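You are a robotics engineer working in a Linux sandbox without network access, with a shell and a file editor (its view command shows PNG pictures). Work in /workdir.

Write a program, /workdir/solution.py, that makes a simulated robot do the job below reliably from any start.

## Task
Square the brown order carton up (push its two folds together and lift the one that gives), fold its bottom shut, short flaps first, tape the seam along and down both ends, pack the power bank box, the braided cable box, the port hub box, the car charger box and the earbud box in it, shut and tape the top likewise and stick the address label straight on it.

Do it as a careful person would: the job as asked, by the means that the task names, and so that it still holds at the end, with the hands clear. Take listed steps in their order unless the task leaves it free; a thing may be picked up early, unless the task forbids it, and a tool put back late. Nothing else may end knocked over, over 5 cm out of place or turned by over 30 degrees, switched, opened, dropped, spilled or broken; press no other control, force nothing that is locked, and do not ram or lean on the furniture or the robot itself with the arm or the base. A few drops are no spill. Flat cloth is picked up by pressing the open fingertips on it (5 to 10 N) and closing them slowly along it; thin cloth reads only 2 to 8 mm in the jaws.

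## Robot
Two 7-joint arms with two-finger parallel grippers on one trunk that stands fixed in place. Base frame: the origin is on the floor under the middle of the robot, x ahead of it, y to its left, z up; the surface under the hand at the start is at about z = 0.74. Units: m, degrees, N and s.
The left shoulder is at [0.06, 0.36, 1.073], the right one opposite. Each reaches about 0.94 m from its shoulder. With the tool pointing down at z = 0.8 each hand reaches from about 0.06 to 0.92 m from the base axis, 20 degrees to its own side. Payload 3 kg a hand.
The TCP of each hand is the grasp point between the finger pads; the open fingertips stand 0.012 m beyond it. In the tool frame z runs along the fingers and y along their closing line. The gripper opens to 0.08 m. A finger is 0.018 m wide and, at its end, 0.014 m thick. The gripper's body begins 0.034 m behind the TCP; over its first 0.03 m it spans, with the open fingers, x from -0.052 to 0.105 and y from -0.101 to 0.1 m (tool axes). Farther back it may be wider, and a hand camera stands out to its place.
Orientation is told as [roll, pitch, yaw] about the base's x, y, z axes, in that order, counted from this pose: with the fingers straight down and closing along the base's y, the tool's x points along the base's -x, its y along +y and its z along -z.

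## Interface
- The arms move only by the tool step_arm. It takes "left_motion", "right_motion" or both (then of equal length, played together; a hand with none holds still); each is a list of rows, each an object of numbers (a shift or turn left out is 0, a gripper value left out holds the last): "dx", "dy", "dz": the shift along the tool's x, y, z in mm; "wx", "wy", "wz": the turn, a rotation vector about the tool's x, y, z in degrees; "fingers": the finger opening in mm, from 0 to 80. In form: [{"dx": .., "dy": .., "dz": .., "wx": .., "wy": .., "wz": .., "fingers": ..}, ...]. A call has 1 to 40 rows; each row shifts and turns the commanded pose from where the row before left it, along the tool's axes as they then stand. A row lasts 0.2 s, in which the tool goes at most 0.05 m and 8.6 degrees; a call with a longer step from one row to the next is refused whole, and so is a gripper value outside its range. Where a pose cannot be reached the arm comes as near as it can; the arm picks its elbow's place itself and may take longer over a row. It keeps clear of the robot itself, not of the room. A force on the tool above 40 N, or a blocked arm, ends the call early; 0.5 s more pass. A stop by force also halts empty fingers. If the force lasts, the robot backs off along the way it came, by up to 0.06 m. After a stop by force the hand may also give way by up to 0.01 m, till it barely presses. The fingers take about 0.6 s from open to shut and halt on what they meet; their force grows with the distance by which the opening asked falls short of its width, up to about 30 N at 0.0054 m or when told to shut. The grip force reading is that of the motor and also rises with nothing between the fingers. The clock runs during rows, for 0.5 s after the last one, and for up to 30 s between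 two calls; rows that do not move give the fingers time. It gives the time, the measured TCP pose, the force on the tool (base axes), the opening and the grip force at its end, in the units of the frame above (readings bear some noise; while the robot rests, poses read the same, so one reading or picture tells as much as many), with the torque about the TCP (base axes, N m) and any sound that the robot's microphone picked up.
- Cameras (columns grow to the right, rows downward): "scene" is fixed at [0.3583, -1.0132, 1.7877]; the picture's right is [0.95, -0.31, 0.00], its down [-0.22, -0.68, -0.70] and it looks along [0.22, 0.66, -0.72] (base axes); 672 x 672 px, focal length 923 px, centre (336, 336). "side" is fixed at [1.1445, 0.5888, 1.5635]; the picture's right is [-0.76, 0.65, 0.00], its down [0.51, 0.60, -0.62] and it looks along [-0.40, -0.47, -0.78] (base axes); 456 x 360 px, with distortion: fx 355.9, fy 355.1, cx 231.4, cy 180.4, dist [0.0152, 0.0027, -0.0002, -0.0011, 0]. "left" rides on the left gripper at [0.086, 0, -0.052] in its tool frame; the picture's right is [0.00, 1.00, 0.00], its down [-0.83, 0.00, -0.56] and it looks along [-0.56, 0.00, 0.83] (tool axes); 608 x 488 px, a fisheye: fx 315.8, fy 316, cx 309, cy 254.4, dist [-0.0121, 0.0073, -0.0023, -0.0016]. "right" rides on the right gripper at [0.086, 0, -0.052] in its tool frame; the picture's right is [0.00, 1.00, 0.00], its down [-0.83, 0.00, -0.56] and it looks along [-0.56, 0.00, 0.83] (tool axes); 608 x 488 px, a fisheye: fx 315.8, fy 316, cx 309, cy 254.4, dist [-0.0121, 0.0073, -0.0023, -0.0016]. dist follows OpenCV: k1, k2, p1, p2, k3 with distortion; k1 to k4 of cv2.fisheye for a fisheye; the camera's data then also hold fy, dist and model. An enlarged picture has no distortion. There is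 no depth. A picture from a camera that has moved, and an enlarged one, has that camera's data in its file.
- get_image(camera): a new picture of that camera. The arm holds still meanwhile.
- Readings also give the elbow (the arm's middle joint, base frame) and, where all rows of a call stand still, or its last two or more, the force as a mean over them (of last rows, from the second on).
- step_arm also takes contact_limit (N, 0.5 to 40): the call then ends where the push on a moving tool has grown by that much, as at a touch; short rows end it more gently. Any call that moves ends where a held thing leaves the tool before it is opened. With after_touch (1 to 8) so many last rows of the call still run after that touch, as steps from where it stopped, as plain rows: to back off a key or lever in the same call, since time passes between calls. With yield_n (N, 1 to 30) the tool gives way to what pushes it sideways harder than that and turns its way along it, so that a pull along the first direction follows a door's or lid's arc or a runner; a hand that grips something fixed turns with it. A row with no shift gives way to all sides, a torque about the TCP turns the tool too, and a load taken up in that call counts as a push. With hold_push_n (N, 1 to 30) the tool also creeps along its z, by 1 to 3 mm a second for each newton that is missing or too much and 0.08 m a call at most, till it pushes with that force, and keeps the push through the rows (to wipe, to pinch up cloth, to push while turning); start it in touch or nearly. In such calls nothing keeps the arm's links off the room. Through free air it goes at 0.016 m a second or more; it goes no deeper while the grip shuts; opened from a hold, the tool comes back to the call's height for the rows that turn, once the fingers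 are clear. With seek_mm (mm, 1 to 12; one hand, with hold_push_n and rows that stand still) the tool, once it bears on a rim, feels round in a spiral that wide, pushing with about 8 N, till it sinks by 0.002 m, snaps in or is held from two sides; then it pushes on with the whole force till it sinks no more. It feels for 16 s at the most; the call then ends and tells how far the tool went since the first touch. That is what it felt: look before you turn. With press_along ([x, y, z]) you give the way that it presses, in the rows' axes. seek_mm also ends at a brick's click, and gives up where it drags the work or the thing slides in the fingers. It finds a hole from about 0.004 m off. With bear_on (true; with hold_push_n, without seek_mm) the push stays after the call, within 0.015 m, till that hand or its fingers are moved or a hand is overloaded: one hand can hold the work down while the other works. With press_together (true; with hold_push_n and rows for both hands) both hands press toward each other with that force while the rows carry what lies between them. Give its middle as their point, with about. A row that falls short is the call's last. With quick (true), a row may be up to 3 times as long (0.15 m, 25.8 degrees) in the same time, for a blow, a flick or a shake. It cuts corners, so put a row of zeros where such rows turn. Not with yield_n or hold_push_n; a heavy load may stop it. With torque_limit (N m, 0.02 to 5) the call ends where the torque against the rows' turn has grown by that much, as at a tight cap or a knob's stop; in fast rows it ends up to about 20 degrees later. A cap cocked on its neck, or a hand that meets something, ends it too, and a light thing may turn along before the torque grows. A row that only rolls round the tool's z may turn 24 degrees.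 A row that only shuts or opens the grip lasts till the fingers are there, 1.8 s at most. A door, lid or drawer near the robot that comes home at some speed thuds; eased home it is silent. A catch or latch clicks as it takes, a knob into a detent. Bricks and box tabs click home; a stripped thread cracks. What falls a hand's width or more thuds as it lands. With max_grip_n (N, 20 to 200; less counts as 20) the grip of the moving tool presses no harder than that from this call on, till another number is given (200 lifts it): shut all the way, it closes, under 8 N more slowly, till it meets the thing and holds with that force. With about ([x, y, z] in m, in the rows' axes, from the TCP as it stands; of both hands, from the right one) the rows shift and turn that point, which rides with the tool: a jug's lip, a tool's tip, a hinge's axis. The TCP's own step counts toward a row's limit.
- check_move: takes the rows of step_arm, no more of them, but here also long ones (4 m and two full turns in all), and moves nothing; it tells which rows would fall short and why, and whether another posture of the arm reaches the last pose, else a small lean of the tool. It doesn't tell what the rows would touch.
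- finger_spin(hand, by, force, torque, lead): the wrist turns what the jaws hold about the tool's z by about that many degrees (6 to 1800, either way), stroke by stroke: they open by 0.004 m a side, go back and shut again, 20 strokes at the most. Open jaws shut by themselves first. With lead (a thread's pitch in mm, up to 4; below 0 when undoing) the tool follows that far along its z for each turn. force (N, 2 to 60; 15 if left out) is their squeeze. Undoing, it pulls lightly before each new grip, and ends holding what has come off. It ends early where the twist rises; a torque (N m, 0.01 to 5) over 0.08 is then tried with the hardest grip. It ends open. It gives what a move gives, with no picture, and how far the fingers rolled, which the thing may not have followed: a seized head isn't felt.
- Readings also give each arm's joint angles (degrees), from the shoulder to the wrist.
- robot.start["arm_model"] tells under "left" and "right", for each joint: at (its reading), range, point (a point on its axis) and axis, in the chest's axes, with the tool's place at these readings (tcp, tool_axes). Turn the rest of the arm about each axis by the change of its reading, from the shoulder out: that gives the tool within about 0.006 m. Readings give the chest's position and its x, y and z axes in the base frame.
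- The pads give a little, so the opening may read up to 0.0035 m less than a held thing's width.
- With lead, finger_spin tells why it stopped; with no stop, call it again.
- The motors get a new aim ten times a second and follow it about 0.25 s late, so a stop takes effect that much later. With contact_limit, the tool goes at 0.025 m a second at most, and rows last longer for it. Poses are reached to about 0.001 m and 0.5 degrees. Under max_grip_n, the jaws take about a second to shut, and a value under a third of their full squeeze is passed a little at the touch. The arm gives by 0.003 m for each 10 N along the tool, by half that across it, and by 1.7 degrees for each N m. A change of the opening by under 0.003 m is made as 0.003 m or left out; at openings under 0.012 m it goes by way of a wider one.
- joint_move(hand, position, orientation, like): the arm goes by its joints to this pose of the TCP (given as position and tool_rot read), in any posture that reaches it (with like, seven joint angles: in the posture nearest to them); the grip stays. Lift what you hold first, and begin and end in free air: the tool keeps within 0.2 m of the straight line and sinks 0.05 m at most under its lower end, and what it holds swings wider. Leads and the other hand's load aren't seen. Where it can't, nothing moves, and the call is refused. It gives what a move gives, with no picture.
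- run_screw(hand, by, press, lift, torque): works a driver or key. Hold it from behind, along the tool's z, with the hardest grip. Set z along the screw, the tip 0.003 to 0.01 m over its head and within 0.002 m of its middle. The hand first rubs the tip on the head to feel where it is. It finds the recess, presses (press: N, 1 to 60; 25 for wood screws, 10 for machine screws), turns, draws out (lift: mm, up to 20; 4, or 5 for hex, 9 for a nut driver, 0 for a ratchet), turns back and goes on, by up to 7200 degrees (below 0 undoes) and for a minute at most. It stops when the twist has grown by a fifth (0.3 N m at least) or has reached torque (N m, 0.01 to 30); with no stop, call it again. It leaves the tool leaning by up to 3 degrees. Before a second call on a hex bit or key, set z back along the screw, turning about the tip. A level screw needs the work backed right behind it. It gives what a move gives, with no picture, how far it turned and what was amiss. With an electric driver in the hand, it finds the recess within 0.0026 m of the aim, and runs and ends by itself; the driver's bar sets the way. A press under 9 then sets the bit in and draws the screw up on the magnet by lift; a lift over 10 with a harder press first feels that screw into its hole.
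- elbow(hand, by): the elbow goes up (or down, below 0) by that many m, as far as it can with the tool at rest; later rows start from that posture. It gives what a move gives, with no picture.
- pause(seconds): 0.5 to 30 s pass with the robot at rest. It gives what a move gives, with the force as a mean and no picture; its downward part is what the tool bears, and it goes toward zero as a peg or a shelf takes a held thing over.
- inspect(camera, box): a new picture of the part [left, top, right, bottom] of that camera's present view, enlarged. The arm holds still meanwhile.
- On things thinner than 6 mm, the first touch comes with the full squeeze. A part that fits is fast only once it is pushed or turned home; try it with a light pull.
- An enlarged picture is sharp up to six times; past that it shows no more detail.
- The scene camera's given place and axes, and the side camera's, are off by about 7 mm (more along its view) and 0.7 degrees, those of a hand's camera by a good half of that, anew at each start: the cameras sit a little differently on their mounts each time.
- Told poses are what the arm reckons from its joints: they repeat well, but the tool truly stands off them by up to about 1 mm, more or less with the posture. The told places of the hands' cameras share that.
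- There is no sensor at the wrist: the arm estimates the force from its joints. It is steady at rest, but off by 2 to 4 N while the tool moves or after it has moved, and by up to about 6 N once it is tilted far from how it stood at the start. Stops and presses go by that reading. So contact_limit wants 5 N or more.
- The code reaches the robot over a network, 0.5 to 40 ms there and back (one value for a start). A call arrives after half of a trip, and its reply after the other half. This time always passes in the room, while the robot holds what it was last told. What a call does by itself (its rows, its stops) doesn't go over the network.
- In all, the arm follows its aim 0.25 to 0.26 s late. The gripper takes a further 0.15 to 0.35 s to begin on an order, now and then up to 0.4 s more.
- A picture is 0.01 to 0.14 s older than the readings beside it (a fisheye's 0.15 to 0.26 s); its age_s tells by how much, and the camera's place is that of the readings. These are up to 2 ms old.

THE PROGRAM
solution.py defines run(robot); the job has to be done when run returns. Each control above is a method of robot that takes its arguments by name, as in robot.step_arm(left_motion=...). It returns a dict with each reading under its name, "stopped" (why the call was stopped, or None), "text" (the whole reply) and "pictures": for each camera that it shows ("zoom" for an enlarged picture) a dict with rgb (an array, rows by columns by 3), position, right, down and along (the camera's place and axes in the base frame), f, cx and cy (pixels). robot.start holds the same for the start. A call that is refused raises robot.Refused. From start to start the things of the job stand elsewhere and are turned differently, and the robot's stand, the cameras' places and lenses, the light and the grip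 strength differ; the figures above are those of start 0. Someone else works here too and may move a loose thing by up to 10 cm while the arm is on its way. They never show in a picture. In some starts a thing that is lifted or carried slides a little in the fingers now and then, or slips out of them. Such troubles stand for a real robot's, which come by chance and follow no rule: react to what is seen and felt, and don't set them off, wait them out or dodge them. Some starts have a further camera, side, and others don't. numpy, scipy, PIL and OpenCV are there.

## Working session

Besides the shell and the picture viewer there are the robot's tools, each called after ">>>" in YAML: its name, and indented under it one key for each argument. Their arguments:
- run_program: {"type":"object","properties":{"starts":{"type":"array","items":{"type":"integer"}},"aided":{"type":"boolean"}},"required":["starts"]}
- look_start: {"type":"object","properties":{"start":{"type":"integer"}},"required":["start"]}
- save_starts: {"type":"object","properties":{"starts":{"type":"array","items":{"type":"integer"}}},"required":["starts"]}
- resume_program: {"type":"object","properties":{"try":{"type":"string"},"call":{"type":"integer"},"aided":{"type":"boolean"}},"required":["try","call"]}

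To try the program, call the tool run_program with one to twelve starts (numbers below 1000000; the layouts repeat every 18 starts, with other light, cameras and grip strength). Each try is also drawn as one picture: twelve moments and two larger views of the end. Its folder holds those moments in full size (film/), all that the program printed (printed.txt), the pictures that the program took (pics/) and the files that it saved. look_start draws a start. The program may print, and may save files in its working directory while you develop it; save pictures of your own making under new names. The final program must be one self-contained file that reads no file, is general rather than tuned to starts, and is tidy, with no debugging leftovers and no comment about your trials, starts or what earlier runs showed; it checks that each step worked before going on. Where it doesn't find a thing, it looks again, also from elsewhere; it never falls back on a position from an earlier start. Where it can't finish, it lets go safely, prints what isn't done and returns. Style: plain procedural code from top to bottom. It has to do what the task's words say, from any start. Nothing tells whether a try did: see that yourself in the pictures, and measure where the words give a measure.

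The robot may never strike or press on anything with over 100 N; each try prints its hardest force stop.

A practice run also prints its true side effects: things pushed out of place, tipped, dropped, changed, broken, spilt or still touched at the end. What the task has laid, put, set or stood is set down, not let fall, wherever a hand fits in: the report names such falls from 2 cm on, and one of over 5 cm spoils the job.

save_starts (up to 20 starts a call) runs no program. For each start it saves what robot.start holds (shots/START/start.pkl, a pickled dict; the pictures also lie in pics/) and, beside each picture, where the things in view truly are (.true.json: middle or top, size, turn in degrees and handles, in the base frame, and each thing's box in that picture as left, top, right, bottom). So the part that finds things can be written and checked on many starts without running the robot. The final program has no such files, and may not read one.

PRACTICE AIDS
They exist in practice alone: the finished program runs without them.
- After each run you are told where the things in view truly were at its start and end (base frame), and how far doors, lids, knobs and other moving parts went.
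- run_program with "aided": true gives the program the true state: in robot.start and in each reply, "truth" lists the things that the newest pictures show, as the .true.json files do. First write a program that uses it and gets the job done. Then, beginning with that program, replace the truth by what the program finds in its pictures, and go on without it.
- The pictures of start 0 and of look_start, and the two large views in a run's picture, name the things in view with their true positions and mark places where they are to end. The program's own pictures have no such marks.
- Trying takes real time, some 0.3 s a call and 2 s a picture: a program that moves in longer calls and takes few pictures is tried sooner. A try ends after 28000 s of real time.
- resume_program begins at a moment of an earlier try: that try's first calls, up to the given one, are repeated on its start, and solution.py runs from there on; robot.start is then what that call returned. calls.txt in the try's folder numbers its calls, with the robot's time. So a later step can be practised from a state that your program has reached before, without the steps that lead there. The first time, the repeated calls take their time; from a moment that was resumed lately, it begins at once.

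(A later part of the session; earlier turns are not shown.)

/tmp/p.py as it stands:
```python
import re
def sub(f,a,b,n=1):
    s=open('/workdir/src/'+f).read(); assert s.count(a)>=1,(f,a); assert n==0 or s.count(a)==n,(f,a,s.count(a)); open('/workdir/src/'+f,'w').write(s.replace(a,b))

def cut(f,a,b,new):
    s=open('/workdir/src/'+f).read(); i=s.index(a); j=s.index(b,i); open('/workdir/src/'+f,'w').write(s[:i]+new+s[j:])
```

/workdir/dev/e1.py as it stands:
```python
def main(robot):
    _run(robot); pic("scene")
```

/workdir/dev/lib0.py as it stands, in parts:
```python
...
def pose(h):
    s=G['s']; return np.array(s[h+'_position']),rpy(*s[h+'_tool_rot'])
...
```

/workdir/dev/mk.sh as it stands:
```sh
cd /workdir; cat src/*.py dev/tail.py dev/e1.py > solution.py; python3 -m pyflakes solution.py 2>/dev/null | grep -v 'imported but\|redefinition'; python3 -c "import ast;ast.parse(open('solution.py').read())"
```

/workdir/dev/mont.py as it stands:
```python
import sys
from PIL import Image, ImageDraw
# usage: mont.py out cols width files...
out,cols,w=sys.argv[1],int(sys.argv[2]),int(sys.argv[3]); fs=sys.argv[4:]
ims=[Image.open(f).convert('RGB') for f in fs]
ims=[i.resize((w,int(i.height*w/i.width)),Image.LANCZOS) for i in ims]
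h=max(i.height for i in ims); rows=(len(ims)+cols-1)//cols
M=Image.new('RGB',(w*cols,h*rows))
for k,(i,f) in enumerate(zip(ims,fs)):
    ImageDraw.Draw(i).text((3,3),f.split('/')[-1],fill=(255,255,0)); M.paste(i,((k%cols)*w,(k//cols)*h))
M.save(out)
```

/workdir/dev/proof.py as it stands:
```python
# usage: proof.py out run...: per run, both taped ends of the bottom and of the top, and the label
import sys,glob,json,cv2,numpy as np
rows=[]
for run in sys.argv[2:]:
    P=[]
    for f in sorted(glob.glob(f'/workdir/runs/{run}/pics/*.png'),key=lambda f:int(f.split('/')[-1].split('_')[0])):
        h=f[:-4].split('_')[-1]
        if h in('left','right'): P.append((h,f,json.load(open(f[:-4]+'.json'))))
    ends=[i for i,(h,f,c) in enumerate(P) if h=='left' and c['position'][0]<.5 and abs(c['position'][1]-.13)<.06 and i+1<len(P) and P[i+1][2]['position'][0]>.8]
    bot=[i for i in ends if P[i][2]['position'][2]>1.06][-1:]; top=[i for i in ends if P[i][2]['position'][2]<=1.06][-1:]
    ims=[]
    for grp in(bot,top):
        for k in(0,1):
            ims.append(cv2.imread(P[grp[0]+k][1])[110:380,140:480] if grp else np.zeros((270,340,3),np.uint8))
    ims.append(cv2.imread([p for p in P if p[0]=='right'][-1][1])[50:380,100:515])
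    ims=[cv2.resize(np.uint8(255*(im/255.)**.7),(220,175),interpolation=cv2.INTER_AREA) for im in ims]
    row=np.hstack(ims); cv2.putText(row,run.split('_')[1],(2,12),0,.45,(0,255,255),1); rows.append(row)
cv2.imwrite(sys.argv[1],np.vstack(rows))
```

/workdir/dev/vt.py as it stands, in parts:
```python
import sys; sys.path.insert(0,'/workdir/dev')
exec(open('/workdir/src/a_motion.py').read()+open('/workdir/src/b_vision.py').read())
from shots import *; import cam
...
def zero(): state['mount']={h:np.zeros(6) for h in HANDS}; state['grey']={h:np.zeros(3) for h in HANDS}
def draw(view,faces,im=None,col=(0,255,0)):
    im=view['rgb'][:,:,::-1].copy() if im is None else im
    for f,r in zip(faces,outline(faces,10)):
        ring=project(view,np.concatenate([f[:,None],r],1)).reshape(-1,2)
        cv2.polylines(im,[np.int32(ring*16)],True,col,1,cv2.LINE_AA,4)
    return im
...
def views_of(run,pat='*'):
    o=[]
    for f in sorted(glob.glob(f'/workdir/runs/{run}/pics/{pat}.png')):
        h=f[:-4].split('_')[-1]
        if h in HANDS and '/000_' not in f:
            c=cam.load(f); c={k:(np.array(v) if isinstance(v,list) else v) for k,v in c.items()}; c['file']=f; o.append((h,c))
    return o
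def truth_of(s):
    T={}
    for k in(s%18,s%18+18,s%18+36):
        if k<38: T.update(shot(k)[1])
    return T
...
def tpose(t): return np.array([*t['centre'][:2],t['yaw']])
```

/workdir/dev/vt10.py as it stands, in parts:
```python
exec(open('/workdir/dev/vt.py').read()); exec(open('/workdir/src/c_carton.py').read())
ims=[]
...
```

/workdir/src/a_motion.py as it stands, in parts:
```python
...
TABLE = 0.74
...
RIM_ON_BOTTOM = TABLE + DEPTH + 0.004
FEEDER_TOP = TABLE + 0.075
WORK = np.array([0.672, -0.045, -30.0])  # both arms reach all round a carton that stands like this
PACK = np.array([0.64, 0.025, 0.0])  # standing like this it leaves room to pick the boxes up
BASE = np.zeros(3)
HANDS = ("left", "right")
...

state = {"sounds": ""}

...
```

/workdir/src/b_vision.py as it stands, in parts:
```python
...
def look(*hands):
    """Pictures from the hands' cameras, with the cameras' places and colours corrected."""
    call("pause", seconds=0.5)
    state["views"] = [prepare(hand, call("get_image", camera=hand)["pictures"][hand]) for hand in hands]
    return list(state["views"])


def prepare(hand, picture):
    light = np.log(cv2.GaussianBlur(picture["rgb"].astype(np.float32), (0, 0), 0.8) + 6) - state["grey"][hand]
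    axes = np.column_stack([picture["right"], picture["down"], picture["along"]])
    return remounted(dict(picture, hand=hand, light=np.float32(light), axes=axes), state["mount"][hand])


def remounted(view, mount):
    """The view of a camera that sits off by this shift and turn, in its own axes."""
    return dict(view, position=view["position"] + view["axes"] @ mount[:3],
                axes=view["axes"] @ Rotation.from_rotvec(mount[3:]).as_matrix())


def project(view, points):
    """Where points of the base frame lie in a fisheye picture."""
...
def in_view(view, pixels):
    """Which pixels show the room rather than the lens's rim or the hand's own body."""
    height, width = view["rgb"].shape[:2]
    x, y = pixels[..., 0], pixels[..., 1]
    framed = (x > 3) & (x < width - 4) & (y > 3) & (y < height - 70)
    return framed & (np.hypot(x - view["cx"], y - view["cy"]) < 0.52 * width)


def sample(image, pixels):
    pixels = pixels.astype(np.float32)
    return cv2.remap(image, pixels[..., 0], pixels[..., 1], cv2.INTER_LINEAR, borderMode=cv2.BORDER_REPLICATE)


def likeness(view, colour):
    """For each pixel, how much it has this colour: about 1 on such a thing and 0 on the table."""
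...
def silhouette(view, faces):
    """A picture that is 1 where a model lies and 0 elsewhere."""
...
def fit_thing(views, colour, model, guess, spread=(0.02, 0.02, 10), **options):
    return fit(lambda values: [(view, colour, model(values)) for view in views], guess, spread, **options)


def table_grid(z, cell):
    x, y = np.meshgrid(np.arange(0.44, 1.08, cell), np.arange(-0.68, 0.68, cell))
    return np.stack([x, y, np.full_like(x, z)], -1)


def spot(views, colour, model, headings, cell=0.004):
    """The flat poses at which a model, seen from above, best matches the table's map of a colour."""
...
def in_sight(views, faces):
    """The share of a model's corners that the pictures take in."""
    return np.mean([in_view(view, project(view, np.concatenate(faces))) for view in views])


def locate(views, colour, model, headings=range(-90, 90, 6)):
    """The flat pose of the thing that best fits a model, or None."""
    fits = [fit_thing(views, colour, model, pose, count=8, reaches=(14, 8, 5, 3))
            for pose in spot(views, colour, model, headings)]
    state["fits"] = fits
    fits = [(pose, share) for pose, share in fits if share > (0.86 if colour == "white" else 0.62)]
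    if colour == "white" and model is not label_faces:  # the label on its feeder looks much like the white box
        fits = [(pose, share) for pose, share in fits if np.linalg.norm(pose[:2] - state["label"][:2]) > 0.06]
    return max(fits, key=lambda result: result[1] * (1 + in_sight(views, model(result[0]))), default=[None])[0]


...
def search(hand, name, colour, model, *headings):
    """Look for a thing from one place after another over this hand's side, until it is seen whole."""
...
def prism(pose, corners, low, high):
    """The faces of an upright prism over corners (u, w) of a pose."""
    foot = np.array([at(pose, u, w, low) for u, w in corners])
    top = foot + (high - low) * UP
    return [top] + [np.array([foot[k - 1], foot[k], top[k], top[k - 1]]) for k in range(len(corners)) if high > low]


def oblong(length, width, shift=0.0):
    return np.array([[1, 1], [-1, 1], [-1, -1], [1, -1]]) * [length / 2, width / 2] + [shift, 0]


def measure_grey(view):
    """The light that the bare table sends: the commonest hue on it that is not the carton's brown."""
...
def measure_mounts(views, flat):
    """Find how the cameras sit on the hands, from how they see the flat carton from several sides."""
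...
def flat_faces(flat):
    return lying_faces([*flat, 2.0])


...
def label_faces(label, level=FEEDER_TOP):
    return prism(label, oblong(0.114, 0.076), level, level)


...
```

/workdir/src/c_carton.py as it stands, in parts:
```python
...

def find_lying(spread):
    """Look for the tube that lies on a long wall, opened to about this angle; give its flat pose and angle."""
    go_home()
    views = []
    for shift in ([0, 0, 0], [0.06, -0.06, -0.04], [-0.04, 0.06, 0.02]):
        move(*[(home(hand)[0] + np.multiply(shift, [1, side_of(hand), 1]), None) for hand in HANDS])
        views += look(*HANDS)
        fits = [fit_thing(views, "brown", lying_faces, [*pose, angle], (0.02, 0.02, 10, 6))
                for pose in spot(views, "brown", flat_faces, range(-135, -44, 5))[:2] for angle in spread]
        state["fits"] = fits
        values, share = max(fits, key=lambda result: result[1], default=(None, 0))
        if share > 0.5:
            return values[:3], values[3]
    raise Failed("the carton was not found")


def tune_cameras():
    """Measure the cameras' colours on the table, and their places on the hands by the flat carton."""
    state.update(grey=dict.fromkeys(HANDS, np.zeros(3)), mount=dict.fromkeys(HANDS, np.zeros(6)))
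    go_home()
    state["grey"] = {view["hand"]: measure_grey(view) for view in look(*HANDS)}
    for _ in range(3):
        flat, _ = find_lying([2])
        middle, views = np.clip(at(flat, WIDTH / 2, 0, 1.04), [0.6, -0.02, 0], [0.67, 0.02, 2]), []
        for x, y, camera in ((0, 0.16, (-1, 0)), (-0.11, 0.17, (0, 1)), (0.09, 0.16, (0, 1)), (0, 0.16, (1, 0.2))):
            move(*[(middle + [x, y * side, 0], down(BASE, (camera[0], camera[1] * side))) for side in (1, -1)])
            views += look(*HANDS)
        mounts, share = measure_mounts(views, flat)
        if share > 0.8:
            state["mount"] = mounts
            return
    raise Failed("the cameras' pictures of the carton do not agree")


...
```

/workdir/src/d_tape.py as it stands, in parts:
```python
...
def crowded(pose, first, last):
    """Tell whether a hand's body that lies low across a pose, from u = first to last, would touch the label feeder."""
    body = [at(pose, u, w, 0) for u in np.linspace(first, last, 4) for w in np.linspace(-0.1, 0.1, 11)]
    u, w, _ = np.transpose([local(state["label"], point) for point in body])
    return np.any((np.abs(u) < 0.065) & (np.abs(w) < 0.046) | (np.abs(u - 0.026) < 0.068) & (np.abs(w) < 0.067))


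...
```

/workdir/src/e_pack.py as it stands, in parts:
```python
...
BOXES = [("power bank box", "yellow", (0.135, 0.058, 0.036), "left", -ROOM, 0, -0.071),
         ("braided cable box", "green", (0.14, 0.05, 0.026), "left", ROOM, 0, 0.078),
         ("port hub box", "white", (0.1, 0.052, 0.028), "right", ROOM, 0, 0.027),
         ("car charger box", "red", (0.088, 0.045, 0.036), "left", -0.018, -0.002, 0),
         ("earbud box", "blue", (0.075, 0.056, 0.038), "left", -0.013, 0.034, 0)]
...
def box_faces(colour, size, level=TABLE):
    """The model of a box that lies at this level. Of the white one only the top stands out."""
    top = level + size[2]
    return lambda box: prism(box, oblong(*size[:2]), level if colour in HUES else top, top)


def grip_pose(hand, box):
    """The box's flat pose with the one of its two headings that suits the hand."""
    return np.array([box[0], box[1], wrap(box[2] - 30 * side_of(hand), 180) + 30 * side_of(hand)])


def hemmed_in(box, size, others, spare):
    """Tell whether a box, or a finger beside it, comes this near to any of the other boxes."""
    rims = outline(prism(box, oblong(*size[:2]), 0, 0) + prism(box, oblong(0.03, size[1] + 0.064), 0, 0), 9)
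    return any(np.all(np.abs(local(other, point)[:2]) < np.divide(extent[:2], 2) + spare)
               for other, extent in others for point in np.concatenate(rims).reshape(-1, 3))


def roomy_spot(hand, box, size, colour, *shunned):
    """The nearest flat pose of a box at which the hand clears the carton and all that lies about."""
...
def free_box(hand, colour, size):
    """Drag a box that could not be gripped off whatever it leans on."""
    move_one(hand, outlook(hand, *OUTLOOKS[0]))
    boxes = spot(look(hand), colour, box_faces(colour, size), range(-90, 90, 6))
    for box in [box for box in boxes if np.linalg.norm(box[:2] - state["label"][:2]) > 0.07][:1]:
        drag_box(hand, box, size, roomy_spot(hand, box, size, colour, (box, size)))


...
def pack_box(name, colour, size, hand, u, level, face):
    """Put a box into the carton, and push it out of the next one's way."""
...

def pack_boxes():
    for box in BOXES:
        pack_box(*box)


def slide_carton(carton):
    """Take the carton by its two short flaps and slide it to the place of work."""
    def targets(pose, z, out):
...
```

View /workdir/v/a.png

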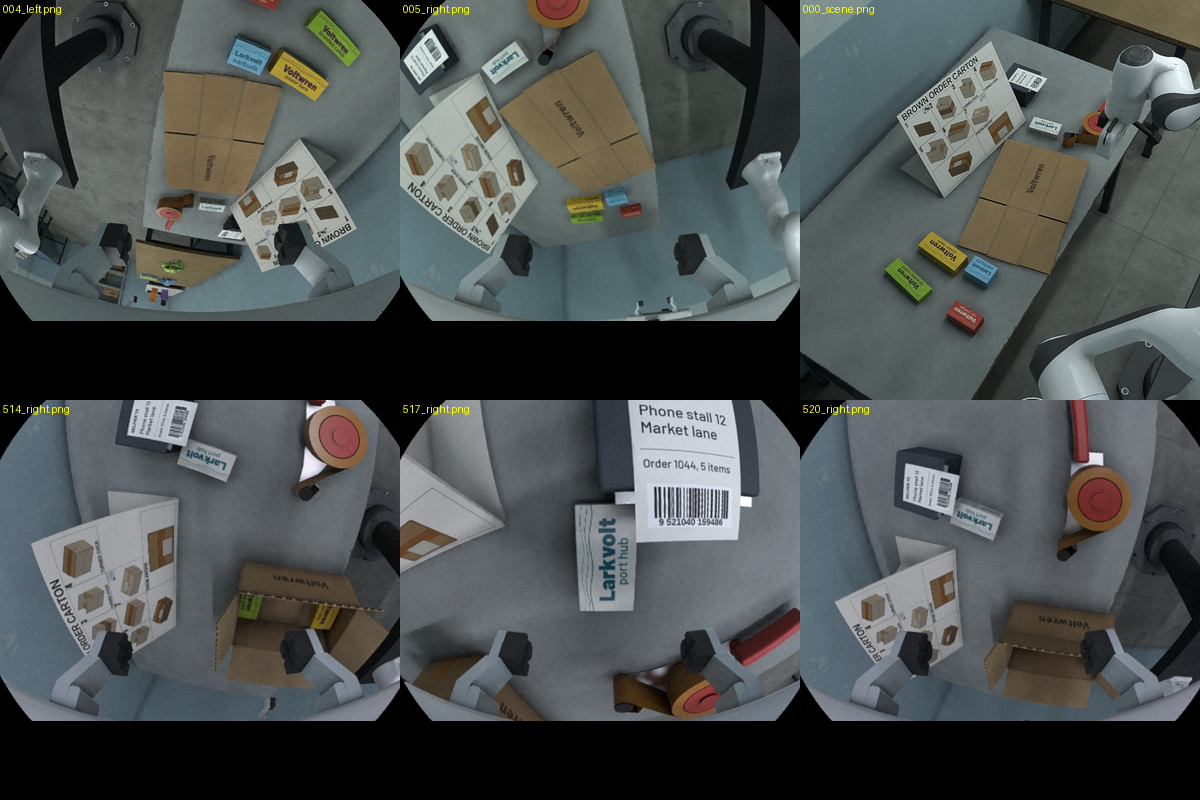

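```bash
cd /workdir && cat > dev/vt12.py <<'EOF'
exec(open('/workdir/dev/vt.py').read())
zero(); V=views_of('102_start25')
for h,c in V[:2]:
    v=prepare(h,c); g=measure_grey(v); state['grey'][h]=g
    px=project(v,table_grid(TABLE,0.01)[8:-8,12:-8]); L=sample(v['light'],px)[in_view(v,px)]; w=L[:,0]-L[:,2]
    print(h,g,np.percentile(w,[5,20,40,60,80,95]))
W=[prepare(h,c) for h,c in V[2:]]
for n in (2,4,6):
    S=spot(W[:n],'brown',flat_faces,range(-135,-44,5)); print(n,S)
    for p in S[:2]: print('  ',fit_thing(W[:n],'brown',lying_faces,[*p,2],(.02,.02,10,6)))
print(fit_thing(W[:2],'brown',lying_faces,[.689,.075,-79,2],(.02,.02,10,6)))
ims=[]
for v in W[:2]:
    im=cv2.cvtColor(np.uint8(255*likeness(v,'brown')),cv2.COLOR_GRAY2BGR); ims.append(draw(v,flat_faces([.689,.075,-79]),im))
cv2.imwrite('/workdir/v/a.png',np.hstack(ims))
EOF
python3 dev/vt12.py; sed -n 355,420p runs/102_start44/calls.txt | awk '{printf "%s:%s ",$1,substr($4,1,1)}'
```

```text
left [4.7248 4.8035 4.7901] [-0.0846 -0.0663 -0.0469  0.3316  0.4511  0.7454]
right [4.6284 4.7335 4.712 ] [-0.1209 -0.0932 -0.0754  0.3659  0.4284  0.851 ]
2 [array([  0.692,   0.072, -80.   ]), array([  0.684,   0.124, -80.   ]), array([  0.704,   0.02 , -80.   ]), array([  0.744,   0.076, -95.   ])]
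   (array([  0.6889,   0.0737, -77.2515,   5.0745]), np.float64(0.494949494949495))
   (array([  0.6889,   0.0736, -77.2798,   5.1595]), np.float64(0.4925373134328358))
4 [array([  0.692,   0.072, -80.   ]), array([  0.684,   0.124, -80.   ]), array([  0.704,   0.02 , -80.   ]), array([  0.744,   0.076, -95.   ])]
   (array([  0.6894,   0.0741, -77.2493,   4.8019]), np.float64(0.45006485084306097))
   (array([  0.6893,   0.0742, -77.243 ,   4.7212]), np.float64(0.46005154639175255))
6 [array([  0.692,   0.072, -80.   ]), array([  0.684,   0.124, -80.   ]), array([  0.704,   0.02 , -80.   ]), array([  0.744,   0.076, -95.   ])]
   (array([  0.689 ,   0.0739, -77.2227,   4.7857]), np.float64(0.4690189328743546))
   (array([  0.6891,   0.0739, -77.2167,   4.7743]), np.float64(0.47164948453608246))
(array([  0.6889,   0.0737, -77.2956,   5.1435]), np.float64(0.48507462686567165))
355:s 356:p 357:g 358:s 359:p 360:g 361:s 362:p 363:g 364:s 365:p 366:g 367:s 368:p 369:g 370:s 371:p 372:g 373:s 374:p 375:g 376:s 377:p 378:g 379:s 380:p 381:g 382:s 383:p 384:g 385:s 386:p 387:g 388:s 389:p 390:g 391:s 392:p 393:g 394:s 395:p 396:g 397:s 398:p 399:g 400:s 401:p 402:g 403:s 404:p 405:g 406:s 407:p 408:g 409:s 410:p 411:g 412:s 413:s 414:s 415:s 416:s 417:s 418:s 419:p 420:g 
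```

View /workdir/v/a.png

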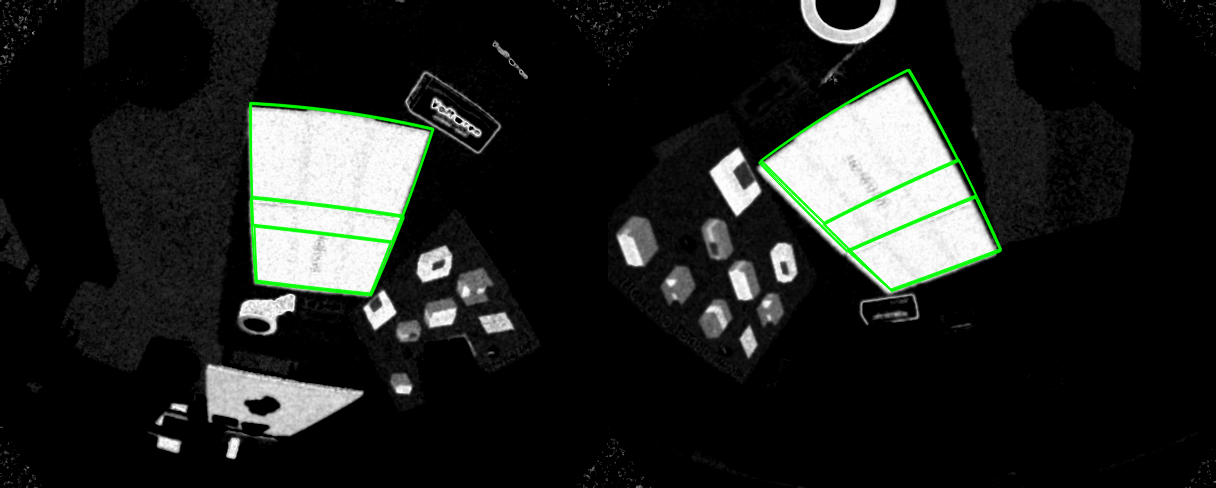

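```bash
cd /workdir; ls old; grep -n -A8 'hand == "right"' old/src_0[5-9]*/e_pack.py | cut -c1-200 | head -50; ls runs/102_start44/pics/*_right.png | xargs -n1 basename | tr '\n' ' ' | sed 's/_right.png//g'
```

```text
final_102.py
sol_092.py
src7
src_098
src_102
tail7.py
88:    if hand == "right":
89-        goal = np.clip(grip_pose(hand, box), [far - 0.045, -0.3, -180], [far, beside - 0.24, 180])
90-        while crowded(goal, -0.06, 0.02):
91-            goal[1] += 0.004
92-        return goal
93-    others = [(locate(state["views"], hue, box_faces(hue, extent)), extent)
94-              for _, hue, extent, side, *_ in BOXES if side == hand and hue != colour]
95-    others = [(other, extent) for other, extent in others if other is not None] + list(shunned)
96-    shifts = np.mgrid[-0.14:0.145:0.01, -0.14:0.145:0.01, 0:1].reshape(3, -1).T
000 004 010 015 019 024 029 034 037 043 061 065 083 104 114 126 145 158 161 164 168 173 179 238 243 246 250 267 277 288 302 313 330 347 358 372 379 396 399 402 405 408 411 414 417 420 423 427 430 433 436 439 442 445 448 451 454 465 471 474 477 480 483 486 489 492 495 499 502 505 508 511 514 517 520 523 526 537 543 555 561 574 580 592 598 611 
```

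```bash
cd /workdir && P=runs/102_start44/pics; python3 dev/mont.py v/a.png 4 300 $P/347_right.png $P/379_right.png $P/396_right.png $P/399_right.png $P/402_right.png $P/405_right.png $P/408_right.png $P/411_right.png $P/427_right.png $P/454_right.png $P/471_right.png $P/611_right.png; sed -n 335,356p runs/102_start44/calls.txt | awk '{printf "%s:%s:%s ",$1,$2,substr($4,1,1)}'
```

```text
335:621.3:s 336:622.6:s 337:623.6:p 338:623.6:g 339:625.3:s 340:626.6:s 341:629.8:s 342:630.5:s 343:631.2:s 344:631.9:s 345:632.6:s 346:633.4:s 347:634.1:s 348:634.8:s 349:637.7:s 350:639.0:s 351:642.3:s 352:643.3:p 353:643.3:g 354:643.4:g 355:644.9:s 356:646.0:p 
```

View /workdir/v/a.png

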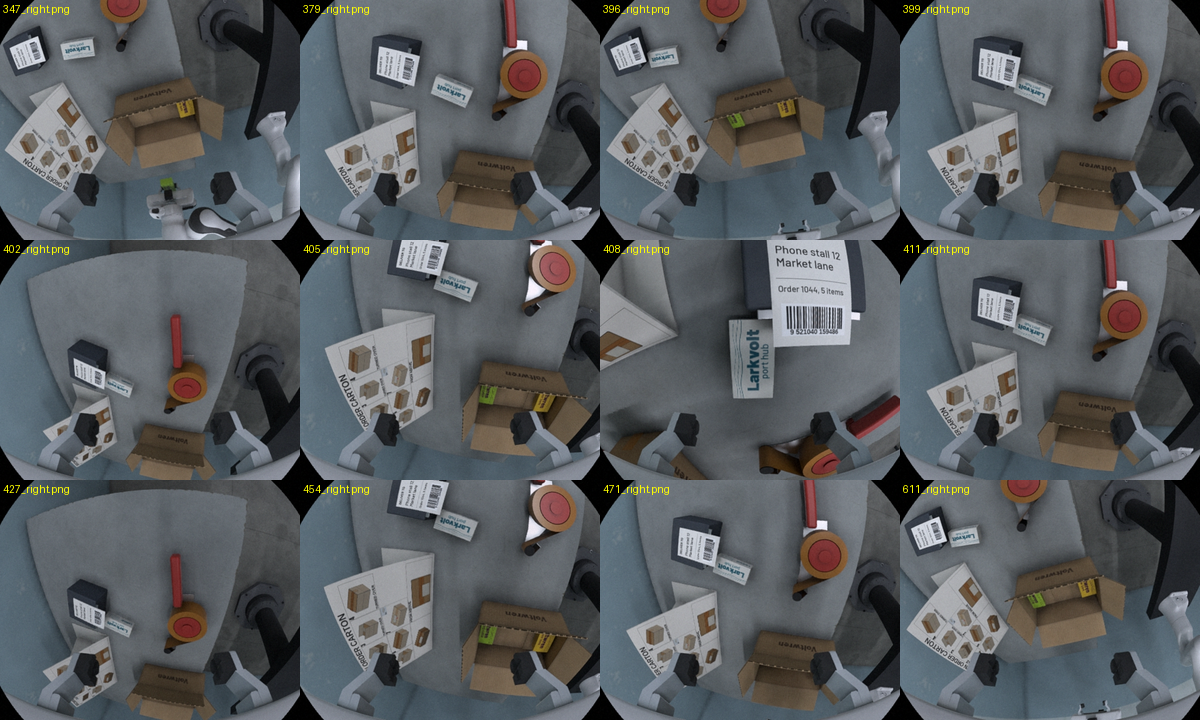

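```bash
cd /workdir && cat > /tmp/e.py <<'EOF'
exec(open('/tmp/p.py').read())
sub('a_motion.py','state = {"sounds": ""}','state = {"sounds": "", "ignored": []}')
sub('b_vision.py','''    return remounted(dict(picture, hand=hand, light=np.float32(light), axes=axes), state["mount"][hand])
''','''    view = remounted(dict(picture, hand=hand, light=np.float32(light), axes=axes), state["mount"][hand])
    return dict(view, ignored=cv2.dilate(silhouette(view, state["ignored"]), np.ones((7, 7))))
''')
sub('b_vision.py','''    """Which pixels show the room rather than the lens's rim or the hand's own body."""''',
'''    """Which pixels show the room rather than the lens's rim, the hand's own body or a thing to be ignored."""''')
sub('b_vision.py','''    return framed & (np.hypot(x - view["cx"], y - view["cy"]) < 0.52 * width)''',
'''    heeded = sample(view["ignored"], pixels).reshape(x.shape) < 0.5
    return framed & heeded & (np.hypot(x - view["cx"], y - view["cy"]) < 0.52 * width)''')
sub('b_vision.py','''    if colour == "white" and model is not label_faces:  # the label on its feeder looks much like the white box
        fits = [(pose, share) for pose, share in fits if np.linalg.norm(pose[:2] - state["label"][:2]) > 0.06]
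''','')
sub('c_carton.py','''def find_lying(spread):
''','''def find_lying(spread, **options):
''')
sub('c_carton.py','''(0.02, 0.02, 10, 6))
''','''(0.02, 0.02, 10, 6), **options)
''')
sub('c_carton.py','''        flat, _ = find_lying([2])
        middle''','''        flat, _ = find_lying([2], reaches=(24, 16, 14, 14), slack=8)
        middle''')
sub('e_pack.py','''        while crowded(goal, -0.06, 0.02):''','''        while crowded(goal, -0.06, 0.02) or hemmed_in(goal, size, [(state["label"], LABEL_SIZE)], 0.015):''')
sub('e_pack.py','''    boxes = spot(look(hand), colour, box_faces(colour, size), range(-90, 90, 6))
    for box in [box for box in boxes if np.linalg.norm(box[:2] - state["label"][:2]) > 0.07][:1]:''',
'''    for box in spot(look(hand), colour, box_faces(colour, size), range(-90, 90, 6))[:1]:''')
sub('e_pack.py','''def pack_boxes():
    for box in BOXES:
        pack_box(*box)
''','''def pack_boxes():
    # The label on its feeder looks much like the white box.
    state["ignored"] = prism(state["label"], oblong(0.12, 0.1), FEEDER_TOP, FEEDER_TOP)
    for box in BOXES:
        pack_box(*box)
    state["ignored"] = []
''')
sub('b_vision.py','oblong(0.114, 0.076), level','oblong(*LABEL_SIZE), level')
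sub('a_motion.py','FEEDER_TOP = TABLE + 0.075\n','FEEDER_TOP = TABLE + 0.075\nLABEL_SIZE = 0.114, 0.076\n')
EOF
python3 /tmp/e.py
cat > dev/vt13.py <<'EOF'
exec(open('/workdir/dev/vt.py').read())
for f in 'cde': exec(open(glob.glob(f'/workdir/src/{f}_*.py')[0]).read())
def calib(run,n=None):
    zero(); state['ignored']=[]; V=views_of(run)
    for h,c in V[:2]: state['grey'][h]=measure_grey(prepare(h,c))
    W=[prepare(h,c) for h,c in V[2:12]]
    p=spot(W[:2],'brown',flat_faces,range(-135,-44,5))[0]
    v,s=fit_thing(W[:2],'brown',lying_faces,[*p,2],(.02,.02,10,6),reaches=(24,16,14,14),slack=8)
    m,s2=measure_mounts(W[2:],v[:3]); state['mount']=m
    return V,s,s2
if __name__=='__main__':
    state['carton']=PACK; size=BOXES[2][2]
    for s in range(12):
        T=truth_of(s); L=tpose(T['address label'])+[0,0,90]; H=tpose(T['port hub box']); state['label']=L
        g=np.clip(grip_pose('right',H),[.85,-.3,-180],[.895,-.215,180])
        while crowded(g,-.06,.02): g[1]+=.004
        print(s,H,L,g[:2],roomy_spot('right',H,size,'white')[:2])
    V,s,s2=calib('102_start44'); print(s,s2)
    state['label']=np.array([.929,-.369,-16]); state['ignored']=prism(state["label"], oblong(0.12, 0.1), FEEDER_TOP, FEEDER_TOP)
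    for h,c in V:
        if int(c['file'].split('/')[-1][:3]) in (379,399,402,405,408):
            v=[prepare(h,c)]; p=locate(v,'white',box_faces('white',size)); print(c['file'][-14:],p,[(f[0].round(3),round(f[1],2)) for f in state['fits']][:3],p is not None and in_sight(v,box_faces('white',size)(p)))
EOF
python3 dev/vt13.py
```

```text
0 [  0.827  -0.249 -11.   ] [ 0.817 -0.425 30.   ] [ 0.85  -0.225] [ 0.85  -0.225]
1 [ 0.882 -0.191  2.   ] [  0.868  -0.394 -15.   ] [ 0.882 -0.215] [ 0.882 -0.215]
2 [ 0.905 -0.258  9.   ] [  0.899  -0.394 -30.   ] [ 0.895 -0.218] [ 0.895 -0.218]
3 [ 0.779 -0.251 -1.   ] [  0.784  -0.434 -15.   ] [ 0.85  -0.251] [ 0.85  -0.251]
4 [  0.813  -0.274 -25.   ] [ 0.886 -0.409  9.   ] [ 0.85  -0.266] [ 0.85  -0.266]
5 [ 0.921 -0.282  7.   ] [  0.856  -0.418 -33.   ] [ 0.895 -0.246] [ 0.895 -0.246]
6 [ 0.92  -0.217 22.   ] [ 0.799 -0.391 -8.   ] [ 0.895 -0.217] [ 0.895 -0.217]
7 [ 0.799 -0.305  9.   ] [ 0.937 -0.423  2.   ] [ 0.85 -0.28] [ 0.85 -0.28]
8 [  0.806  -0.29  -18.   ] [  0.929  -0.37  -16.   ] [ 0.85 -0.29] [ 0.85  -0.262]
9 [ 0.898 -0.252 18.   ] [ 0.939 -0.392 14.   ] [ 0.895 -0.228] [ 0.895 -0.228]
10 [ 0.883 -0.16  -7.   ] [  0.797  -0.447 -21.   ] [ 0.883 -0.215] [ 0.883 -0.215]
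11 [ 0.81 -0.28  1.  ] [ 0.815 -0.405  0.   ] [ 0.85  -0.236] [ 0.85  -0.236]
0.9975728155339806 0.8894545454545455
/379_right.png [  0.8037  -0.2903 -18.862 ] [(array([  0.804,  -0.29 , -18.862]), np.float64(1.0)), (array([ 0.959, -0.17 , 26.501]), np.float64(0.53)), (array([ 0.979,  0.002, 39.253]), np.float64(0.38))] 1.0
/399_right.png [  0.8614  -0.2921 -19.276 ] [(array([ 0.96 , -0.17 , 26.539]), np.float64(0.59)), (array([  0.861,  -0.292, -19.276]), np.float64(1.0)), (array([ 1.017, -0.142, 24.958]), np.float64(0.31))] 0.5
/402_right.png None [(array([ 1.024, -0.106, 41.664]), np.float64(0.56)), (array([ 1.003,  0.05 , 57.936]), np.float64(0.47)), (array([ 0.962, -0.004, 49.419]), np.float64(0.39))] False
/405_right.png [  0.8602  -0.2916 -18.9704] [(array([  0.86 ,  -0.292, -18.97 ]), np.float64(1.0)), (array([ 0.659, -0.312, 84.12 ]), np.float64(0.25)), (array([ 0.969, -0.173, 13.319]), np.float64(0.41))] 0.75
/408_right.png [  0.8618  -0.2912 -19.6947] [(array([ 0.976, -0.152, 35.487]), np.float64(0.34)), (array([  0.862,  -0.291, -19.695]), np.float64(1.0)), (array([ 0.953, -0.167, 35.319]), np.float64(0.34))] 0.75
```

```bash
cd /workdir && cat > /tmp/e.py <<'EOF'
exec(open('/tmp/p.py').read())
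sub('e_pack.py','''    for box in spot(look(hand), colour, box_faces(colour, size), range(-90, 90, 6))[:1]:''',
'''    boxes = spot(look(hand), colour, box_faces(colour, size), range(-90, 90, 6))
    for box in [box for box in boxes if box[0] < 0.94][:1]:''')
EOF
python3 /tmp/e.py
cat > dev/vt14.py <<'EOF'
__name__='x'
exec(open('/workdir/dev/vt13.py').read())
import os
rng=np.random.default_rng(0)
for run in sorted(os.listdir('/workdir/runs')):
    if run[:3] not in('098','102') or run=='102_start25': continue
    zero(); V=views_of(run)[:12]
    for h,c in V[:2]: state['grey'][h]=measure_grey(prepare(h,c))
    W=[prepare(h,c) for h,c in V[2:12]]; out=[]
    for k in range(3):
        E={h:np.r_[rng.normal(0,.004,3),rng.normal(0,.007,3)]*(k>0) for h in HANDS}
        U=[remounted(v,E[v['hand']]) for v in W]
        p=spot(U[:2],'brown',flat_faces,range(-135,-44,5))[0]
        v,s=fit_thing(U[:2],'brown',lying_faces,[*p,2],(.02,.02,10,6),reaches=(24,16,14,14),slack=8)
        m,s2=measure_mounts(U[2:],v[:3]); f=state['fits'][:3].copy()
        if k==0: f0=f; m0=m
        out.append(f'{s:.2f}/{s2:.2f}/{np.linalg.norm((f-f0)[:2])*1000:.1f}')
    print(run,*out,*[np.r_[m[:3]*1000,np.degrees(m[3:])].round(1) for m in m0.values()])
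EOF
python3 dev/vt14.py | tr -s ' '
```

```text
098_start18 1.00/0.85/0.0 0.96/0.85/0.0 1.00/0.85/0.0 [ 0.7 0.1 3.7 -0. -0.1 -0.1] [ 1.2 -0.3 -6.7 0.2 0. -0.2]
098_start19 1.00/0.88/0.0 1.00/0.89/0.0 1.00/0.88/0.0 [ 2.3 -0.9 7.5 0.2 -0.2 0.4] [-2.9 3.5 -8.3 -0. -0. 0.1]
098_start20 0.99/0.88/0.0 0.97/0.88/0.0 0.99/0.88/0.0 [ 1.7 3.4 -3. 0.3 0. -0.4] [ 0.6 0.1 -4.8 -0.2 0.1 -0.3]
098_start26 0.99/0.88/0.0 0.99/0.88/0.0 0.99/0.88/0.0 [ 1.5 0.7 -2. 0.3 -0.1 -0.7] [-3. 0.6 1.3 -0.1 0.2 -0.3]
098_start27 1.00/0.89/0.0 0.99/0.89/0.0 1.00/0.89/0.0 [ 0.6 -1.5 -4.7 -0.4 0.1 0.6] [-0.2 -4.9 -9.9 -0.2 -0.4 0.3]
098_start28 1.00/0.90/0.0 1.00/0.90/0.0 1.00/0.90/0.0 [-0.9 -1.1 -2.6 0.2 -0. -0.6] [-3.4 3.2 -5.8 0.2 0.3 -0.7]
098_start29 1.00/0.89/0.0 0.98/0.88/0.0 1.00/0.88/0.0 [ 2.9 -2. -0.7 0.1 -0.1 -0.6] [ 1. 0.4 -3.1 -0.5 0.3 0.1]
098_start30 1.00/0.85/0.0 0.98/0.85/0.0 0.93/0.85/0.0 [ 1.9 4.1 -6.3 -0. -0.1 0.4] [ 4. -2.2 -0.8 0.1 -0.3 0. ]
102_start21 1.00/0.87/0.0 0.94/0.89/0.1 1.00/0.88/0.0 [-1.2 0.9 -3.7 0.3 -0.4 0. ] [-1.3 -3. -2.5 0.2 0.1 0.1]
102_start22 1.00/0.84/0.0 0.92/0.84/0.0 1.00/0.85/0.0 [ 4.4 5.4 -1. 0. -0.1 -0.2] [ 2.2 -6.7 -7.2 -0.2 -0.3 -0. ]
102_start23 1.00/0.85/0.0 1.00/0.86/0.1 1.00/0.86/0.0 [ 1.4 -0.7 4.3 0. 0.1 -0.3] [ 2.7 3.7 -1.8 0.1 0.2 -0.1]
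102_start24 1.00/0.89/0.0 1.00/0.89/0.0 1.00/0.89/0.0 [ 7.6 9.4 -10.3 0.5 -0.5 -0.1] [ 0.8 0.7 -1.7 -0.3 -0. -0.4]
102_start31 1.00/0.85/0.0 1.00/0.85/0.0 0.70/0.85/0.0 [ 1. 3.9 9.5 -0.1 -0.4 0. ] [ 1. 1.1 -3.4 0.4 0.4 0.1]
102_start36 1.00/0.85/0.0 0.97/0.85/0.0 0.87/0.85/0.0 [ 6.7 -0.7 0. 0.3 -0. -0.3] [-1.2 -4. -2.9 -0.1 0.3 -0.3]
102_start37 1.00/0.88/0.0 0.94/0.88/0.0 1.00/0.88/0.1 [ 1.3 -1.6 -2.1 -0.1 0. -0.3] [-0.3 -2.7 -3.6 -0.2 -0.2 -0.4]
102_start38 1.00/0.88/0.0 0.99/0.88/0.0 1.00/0.88/0.0 [-1.2 1.8 -1.3 -0.2 -0.4 -0.3] [-0.5 1.1 2. 0.1 0.4 -0.6]
102_start44 1.00/0.89/0.0 0.99/0.89/0.0 0.94/0.89/0.0 [ 6.8 3.7 0.9 0.4 -0. 0.1] [-1.3 -2.4 3.2 -0.3 -0. 0.7]
102_start45 1.00/0.84/0.0 1.00/0.84/0.0 1.00/0.84/0.0 [-0.5 0.8 6.4 0.3 -0.1 0.6] [ 5.3 0.1 -8.4 -0.4 -0.3 0.3]
102_start46 1.00/0.91/0.0 1.00/0.91/0.0 0.94/0.91/0.0 [-4.9 2.5 1. -0.5 -0.5 -0.1] [ 3.8 -1.2 -0.1 0.1 -0. -0.3]
```

```bash
cd /workdir && sed -i 's/        if share > 0.8:\n            state\["mount"\]/X/' src/c_carton.py && python3 - <<'EOF'
exec(open('/tmp/p.py').read())
sub('c_carton.py','        if share > 0.8:','        if share > 0.7:')
EOF
cat > dev/marg.py <<'EOF'
import sys,glob,re,collections,numpy as np
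D=collections.defaultdict(list)
for pat in sys.argv[1:]:
  for f in sorted(glob.glob(f'/workdir/runs/{pat}*/log.txt')):
    for l in open(f):
        if not l.startswith('>'): continue
        w=l.split()[2]
        if w=='hover': D[w].append(float(l.split()[3]))
        elif w=='see':
            m=re.search(r'\] (0\.\d+|1\.0)\b',l.split('err')[1]); m and D[w].append(float(m.group(1)))
        elif w in('lying','gun','label','hub','bank','cable','charger','earbud','handle'):
            m=re.findall(r'\[((?:[01]\.\d+(?:, )?)+)\]',l)
            if m: D[w].append(max(map(float,m[-1].split(', '))))
        elif w=='taped': D[w].append(min(map(float,l.split()[3:6])))
        elif w=='mounts': D[w].append(float(l.split()[3]))
for k,v in D.items(): print(k,len(v),np.sort(v)[:7].round(2),np.median(v))
EOF
python3 dev/marg.py 092 098
```

```text
lying 56 [0.63 0.64 0.64 0.71 0.72 0.73 0.77] 0.95
mounts 16 [0.85 0.85 0.86 0.86 0.86 0.87 0.88] 0.88
gun 184 [0.84 0.85 0.85 0.85 0.86 0.86 0.86] 0.92
hover 17 [0.69 0.71 0.72 0.75 0.75 0.75 0.76] 0.7765
see 439 [0.76 0.77 0.81 0.83 0.85 0.85 0.85] 0.96
label 99 [0.91 0.94 1.   1.   1.   1.   1.  ] 1.0
handle 64 [0.71 0.72 0.73 0.75 0.75 0.75 0.76] 0.85
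taped 31 [0.62 0.64 0.64 0.64 0.64 0.66 0.68] 1.0
bank 46 [0.45 0.46 0.5  0.52 0.52 0.52 0.54] 1.0
cable 61 [0.33 0.35 0.36 0.36 0.36 0.38 0.38] 0.98
hub 67 [0.5  0.56 0.57 0.62 0.66 0.66 0.69] 1.0
charger 73 [0.22 0.23 0.24 0.24 0.24 0.29 0.31] 0.96
earbud 61 [0.9  0.9  0.91 0.91 0.91 0.91 0.91] 0.97
```

```bash
cd /workdir && python3 dev/proof.py v/a.png 102_start{21,22,23,24,31,36,37,38,45,46}; grep -h taped runs/098*/log.txt | cut -c1-40 | sort | uniq -c | awk '{print $5,$6,$7}' | sort | uniq -c
```

```text
     12 1.0 1.0 1.0
      1 L(-0,1,-0)w79.9  
      1 L(-0,1,-1)w79.8  
      1 L(-0,1,0)w79.9  
      1 L(-1,-1,4)w79.8  
      1 L(-1,0,-2)w79.6  
      1 L(-1,0,2)w79.9  
      1 L(-1,1,-1)w80.1  
      1 L(-1,2,2)w79.9  
      1 L(-2,-0,2)w79.9  
      1 L(0,2,2)w79.7 [0 
      1 L(1,-1,-1)w79.8  
      1 L(1,-1,2)w80.0  
      1 L(1,1,1)w80.0 [ 
      1 L(1,2,-1)w79.9  
      1 L(1,2,0)w79.6 [0 
      1 L(2,-0,-0)w79.5  
```

View /workdir/v/a.png

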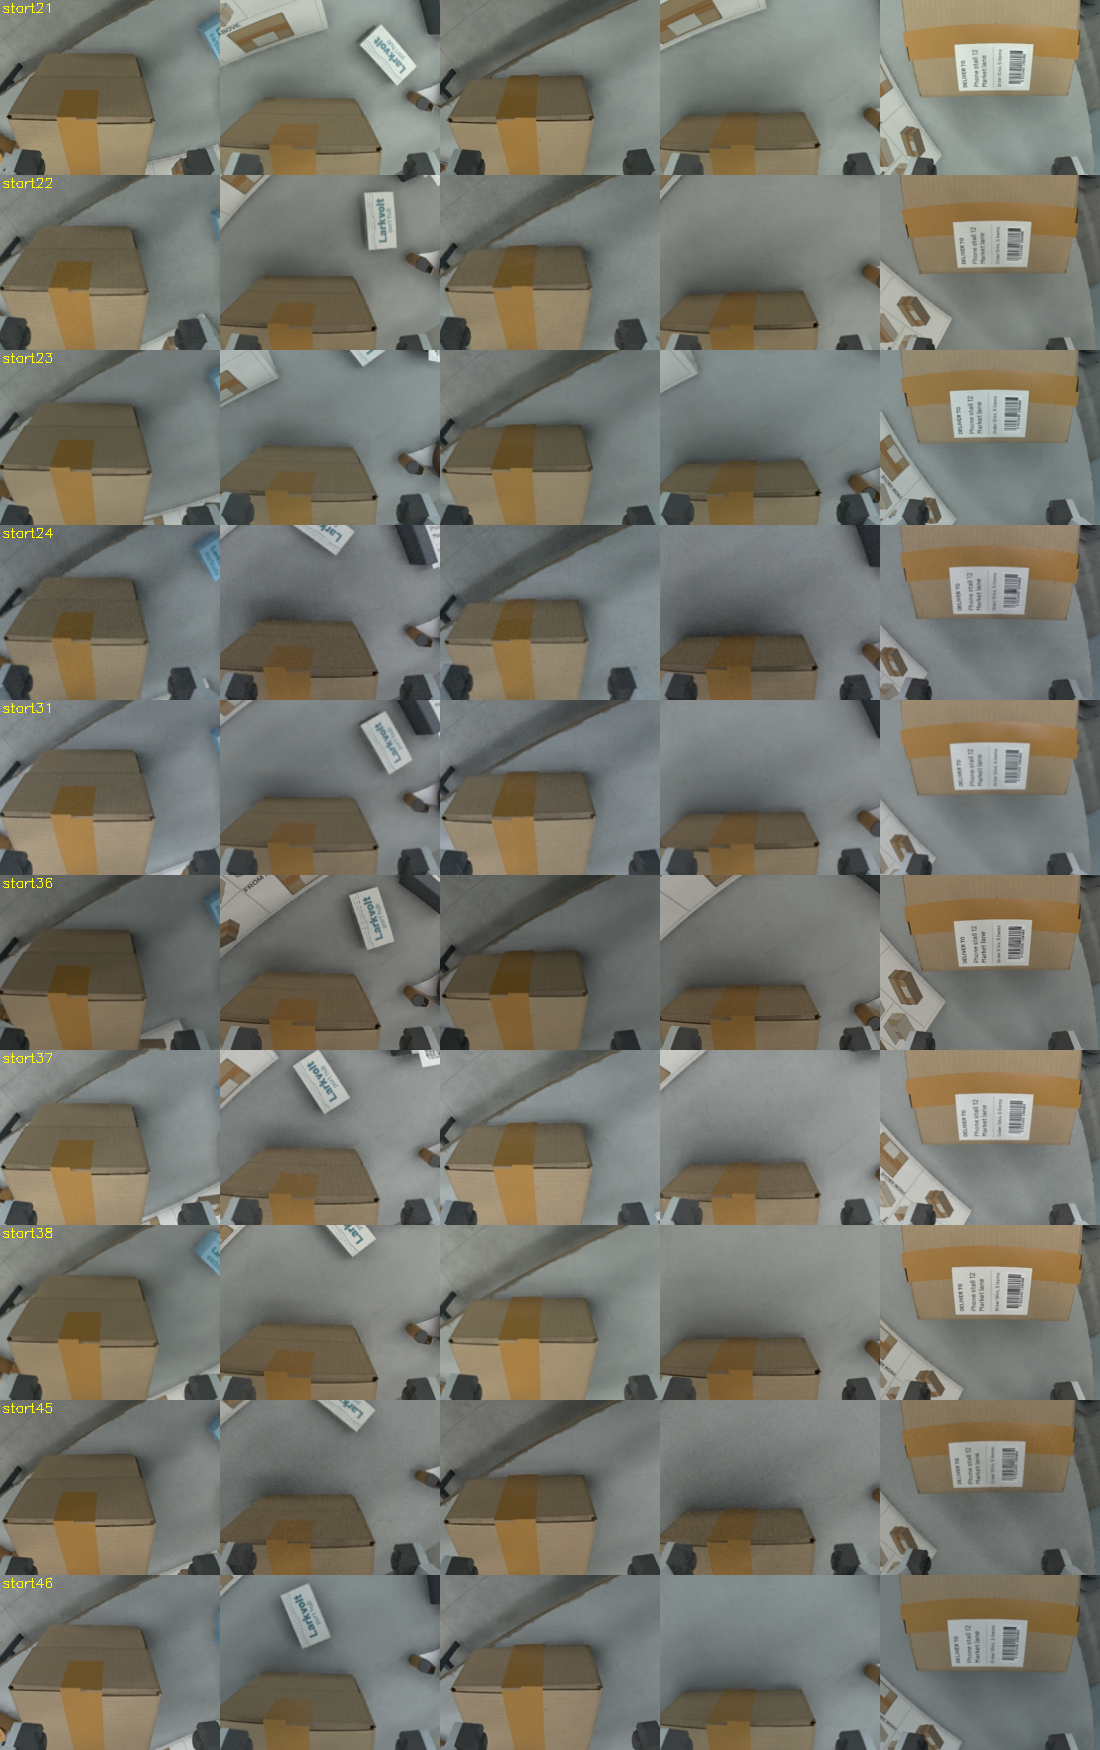

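```bash
cd /workdir && sh dev/mk.sh
```

```text
(no output)
```

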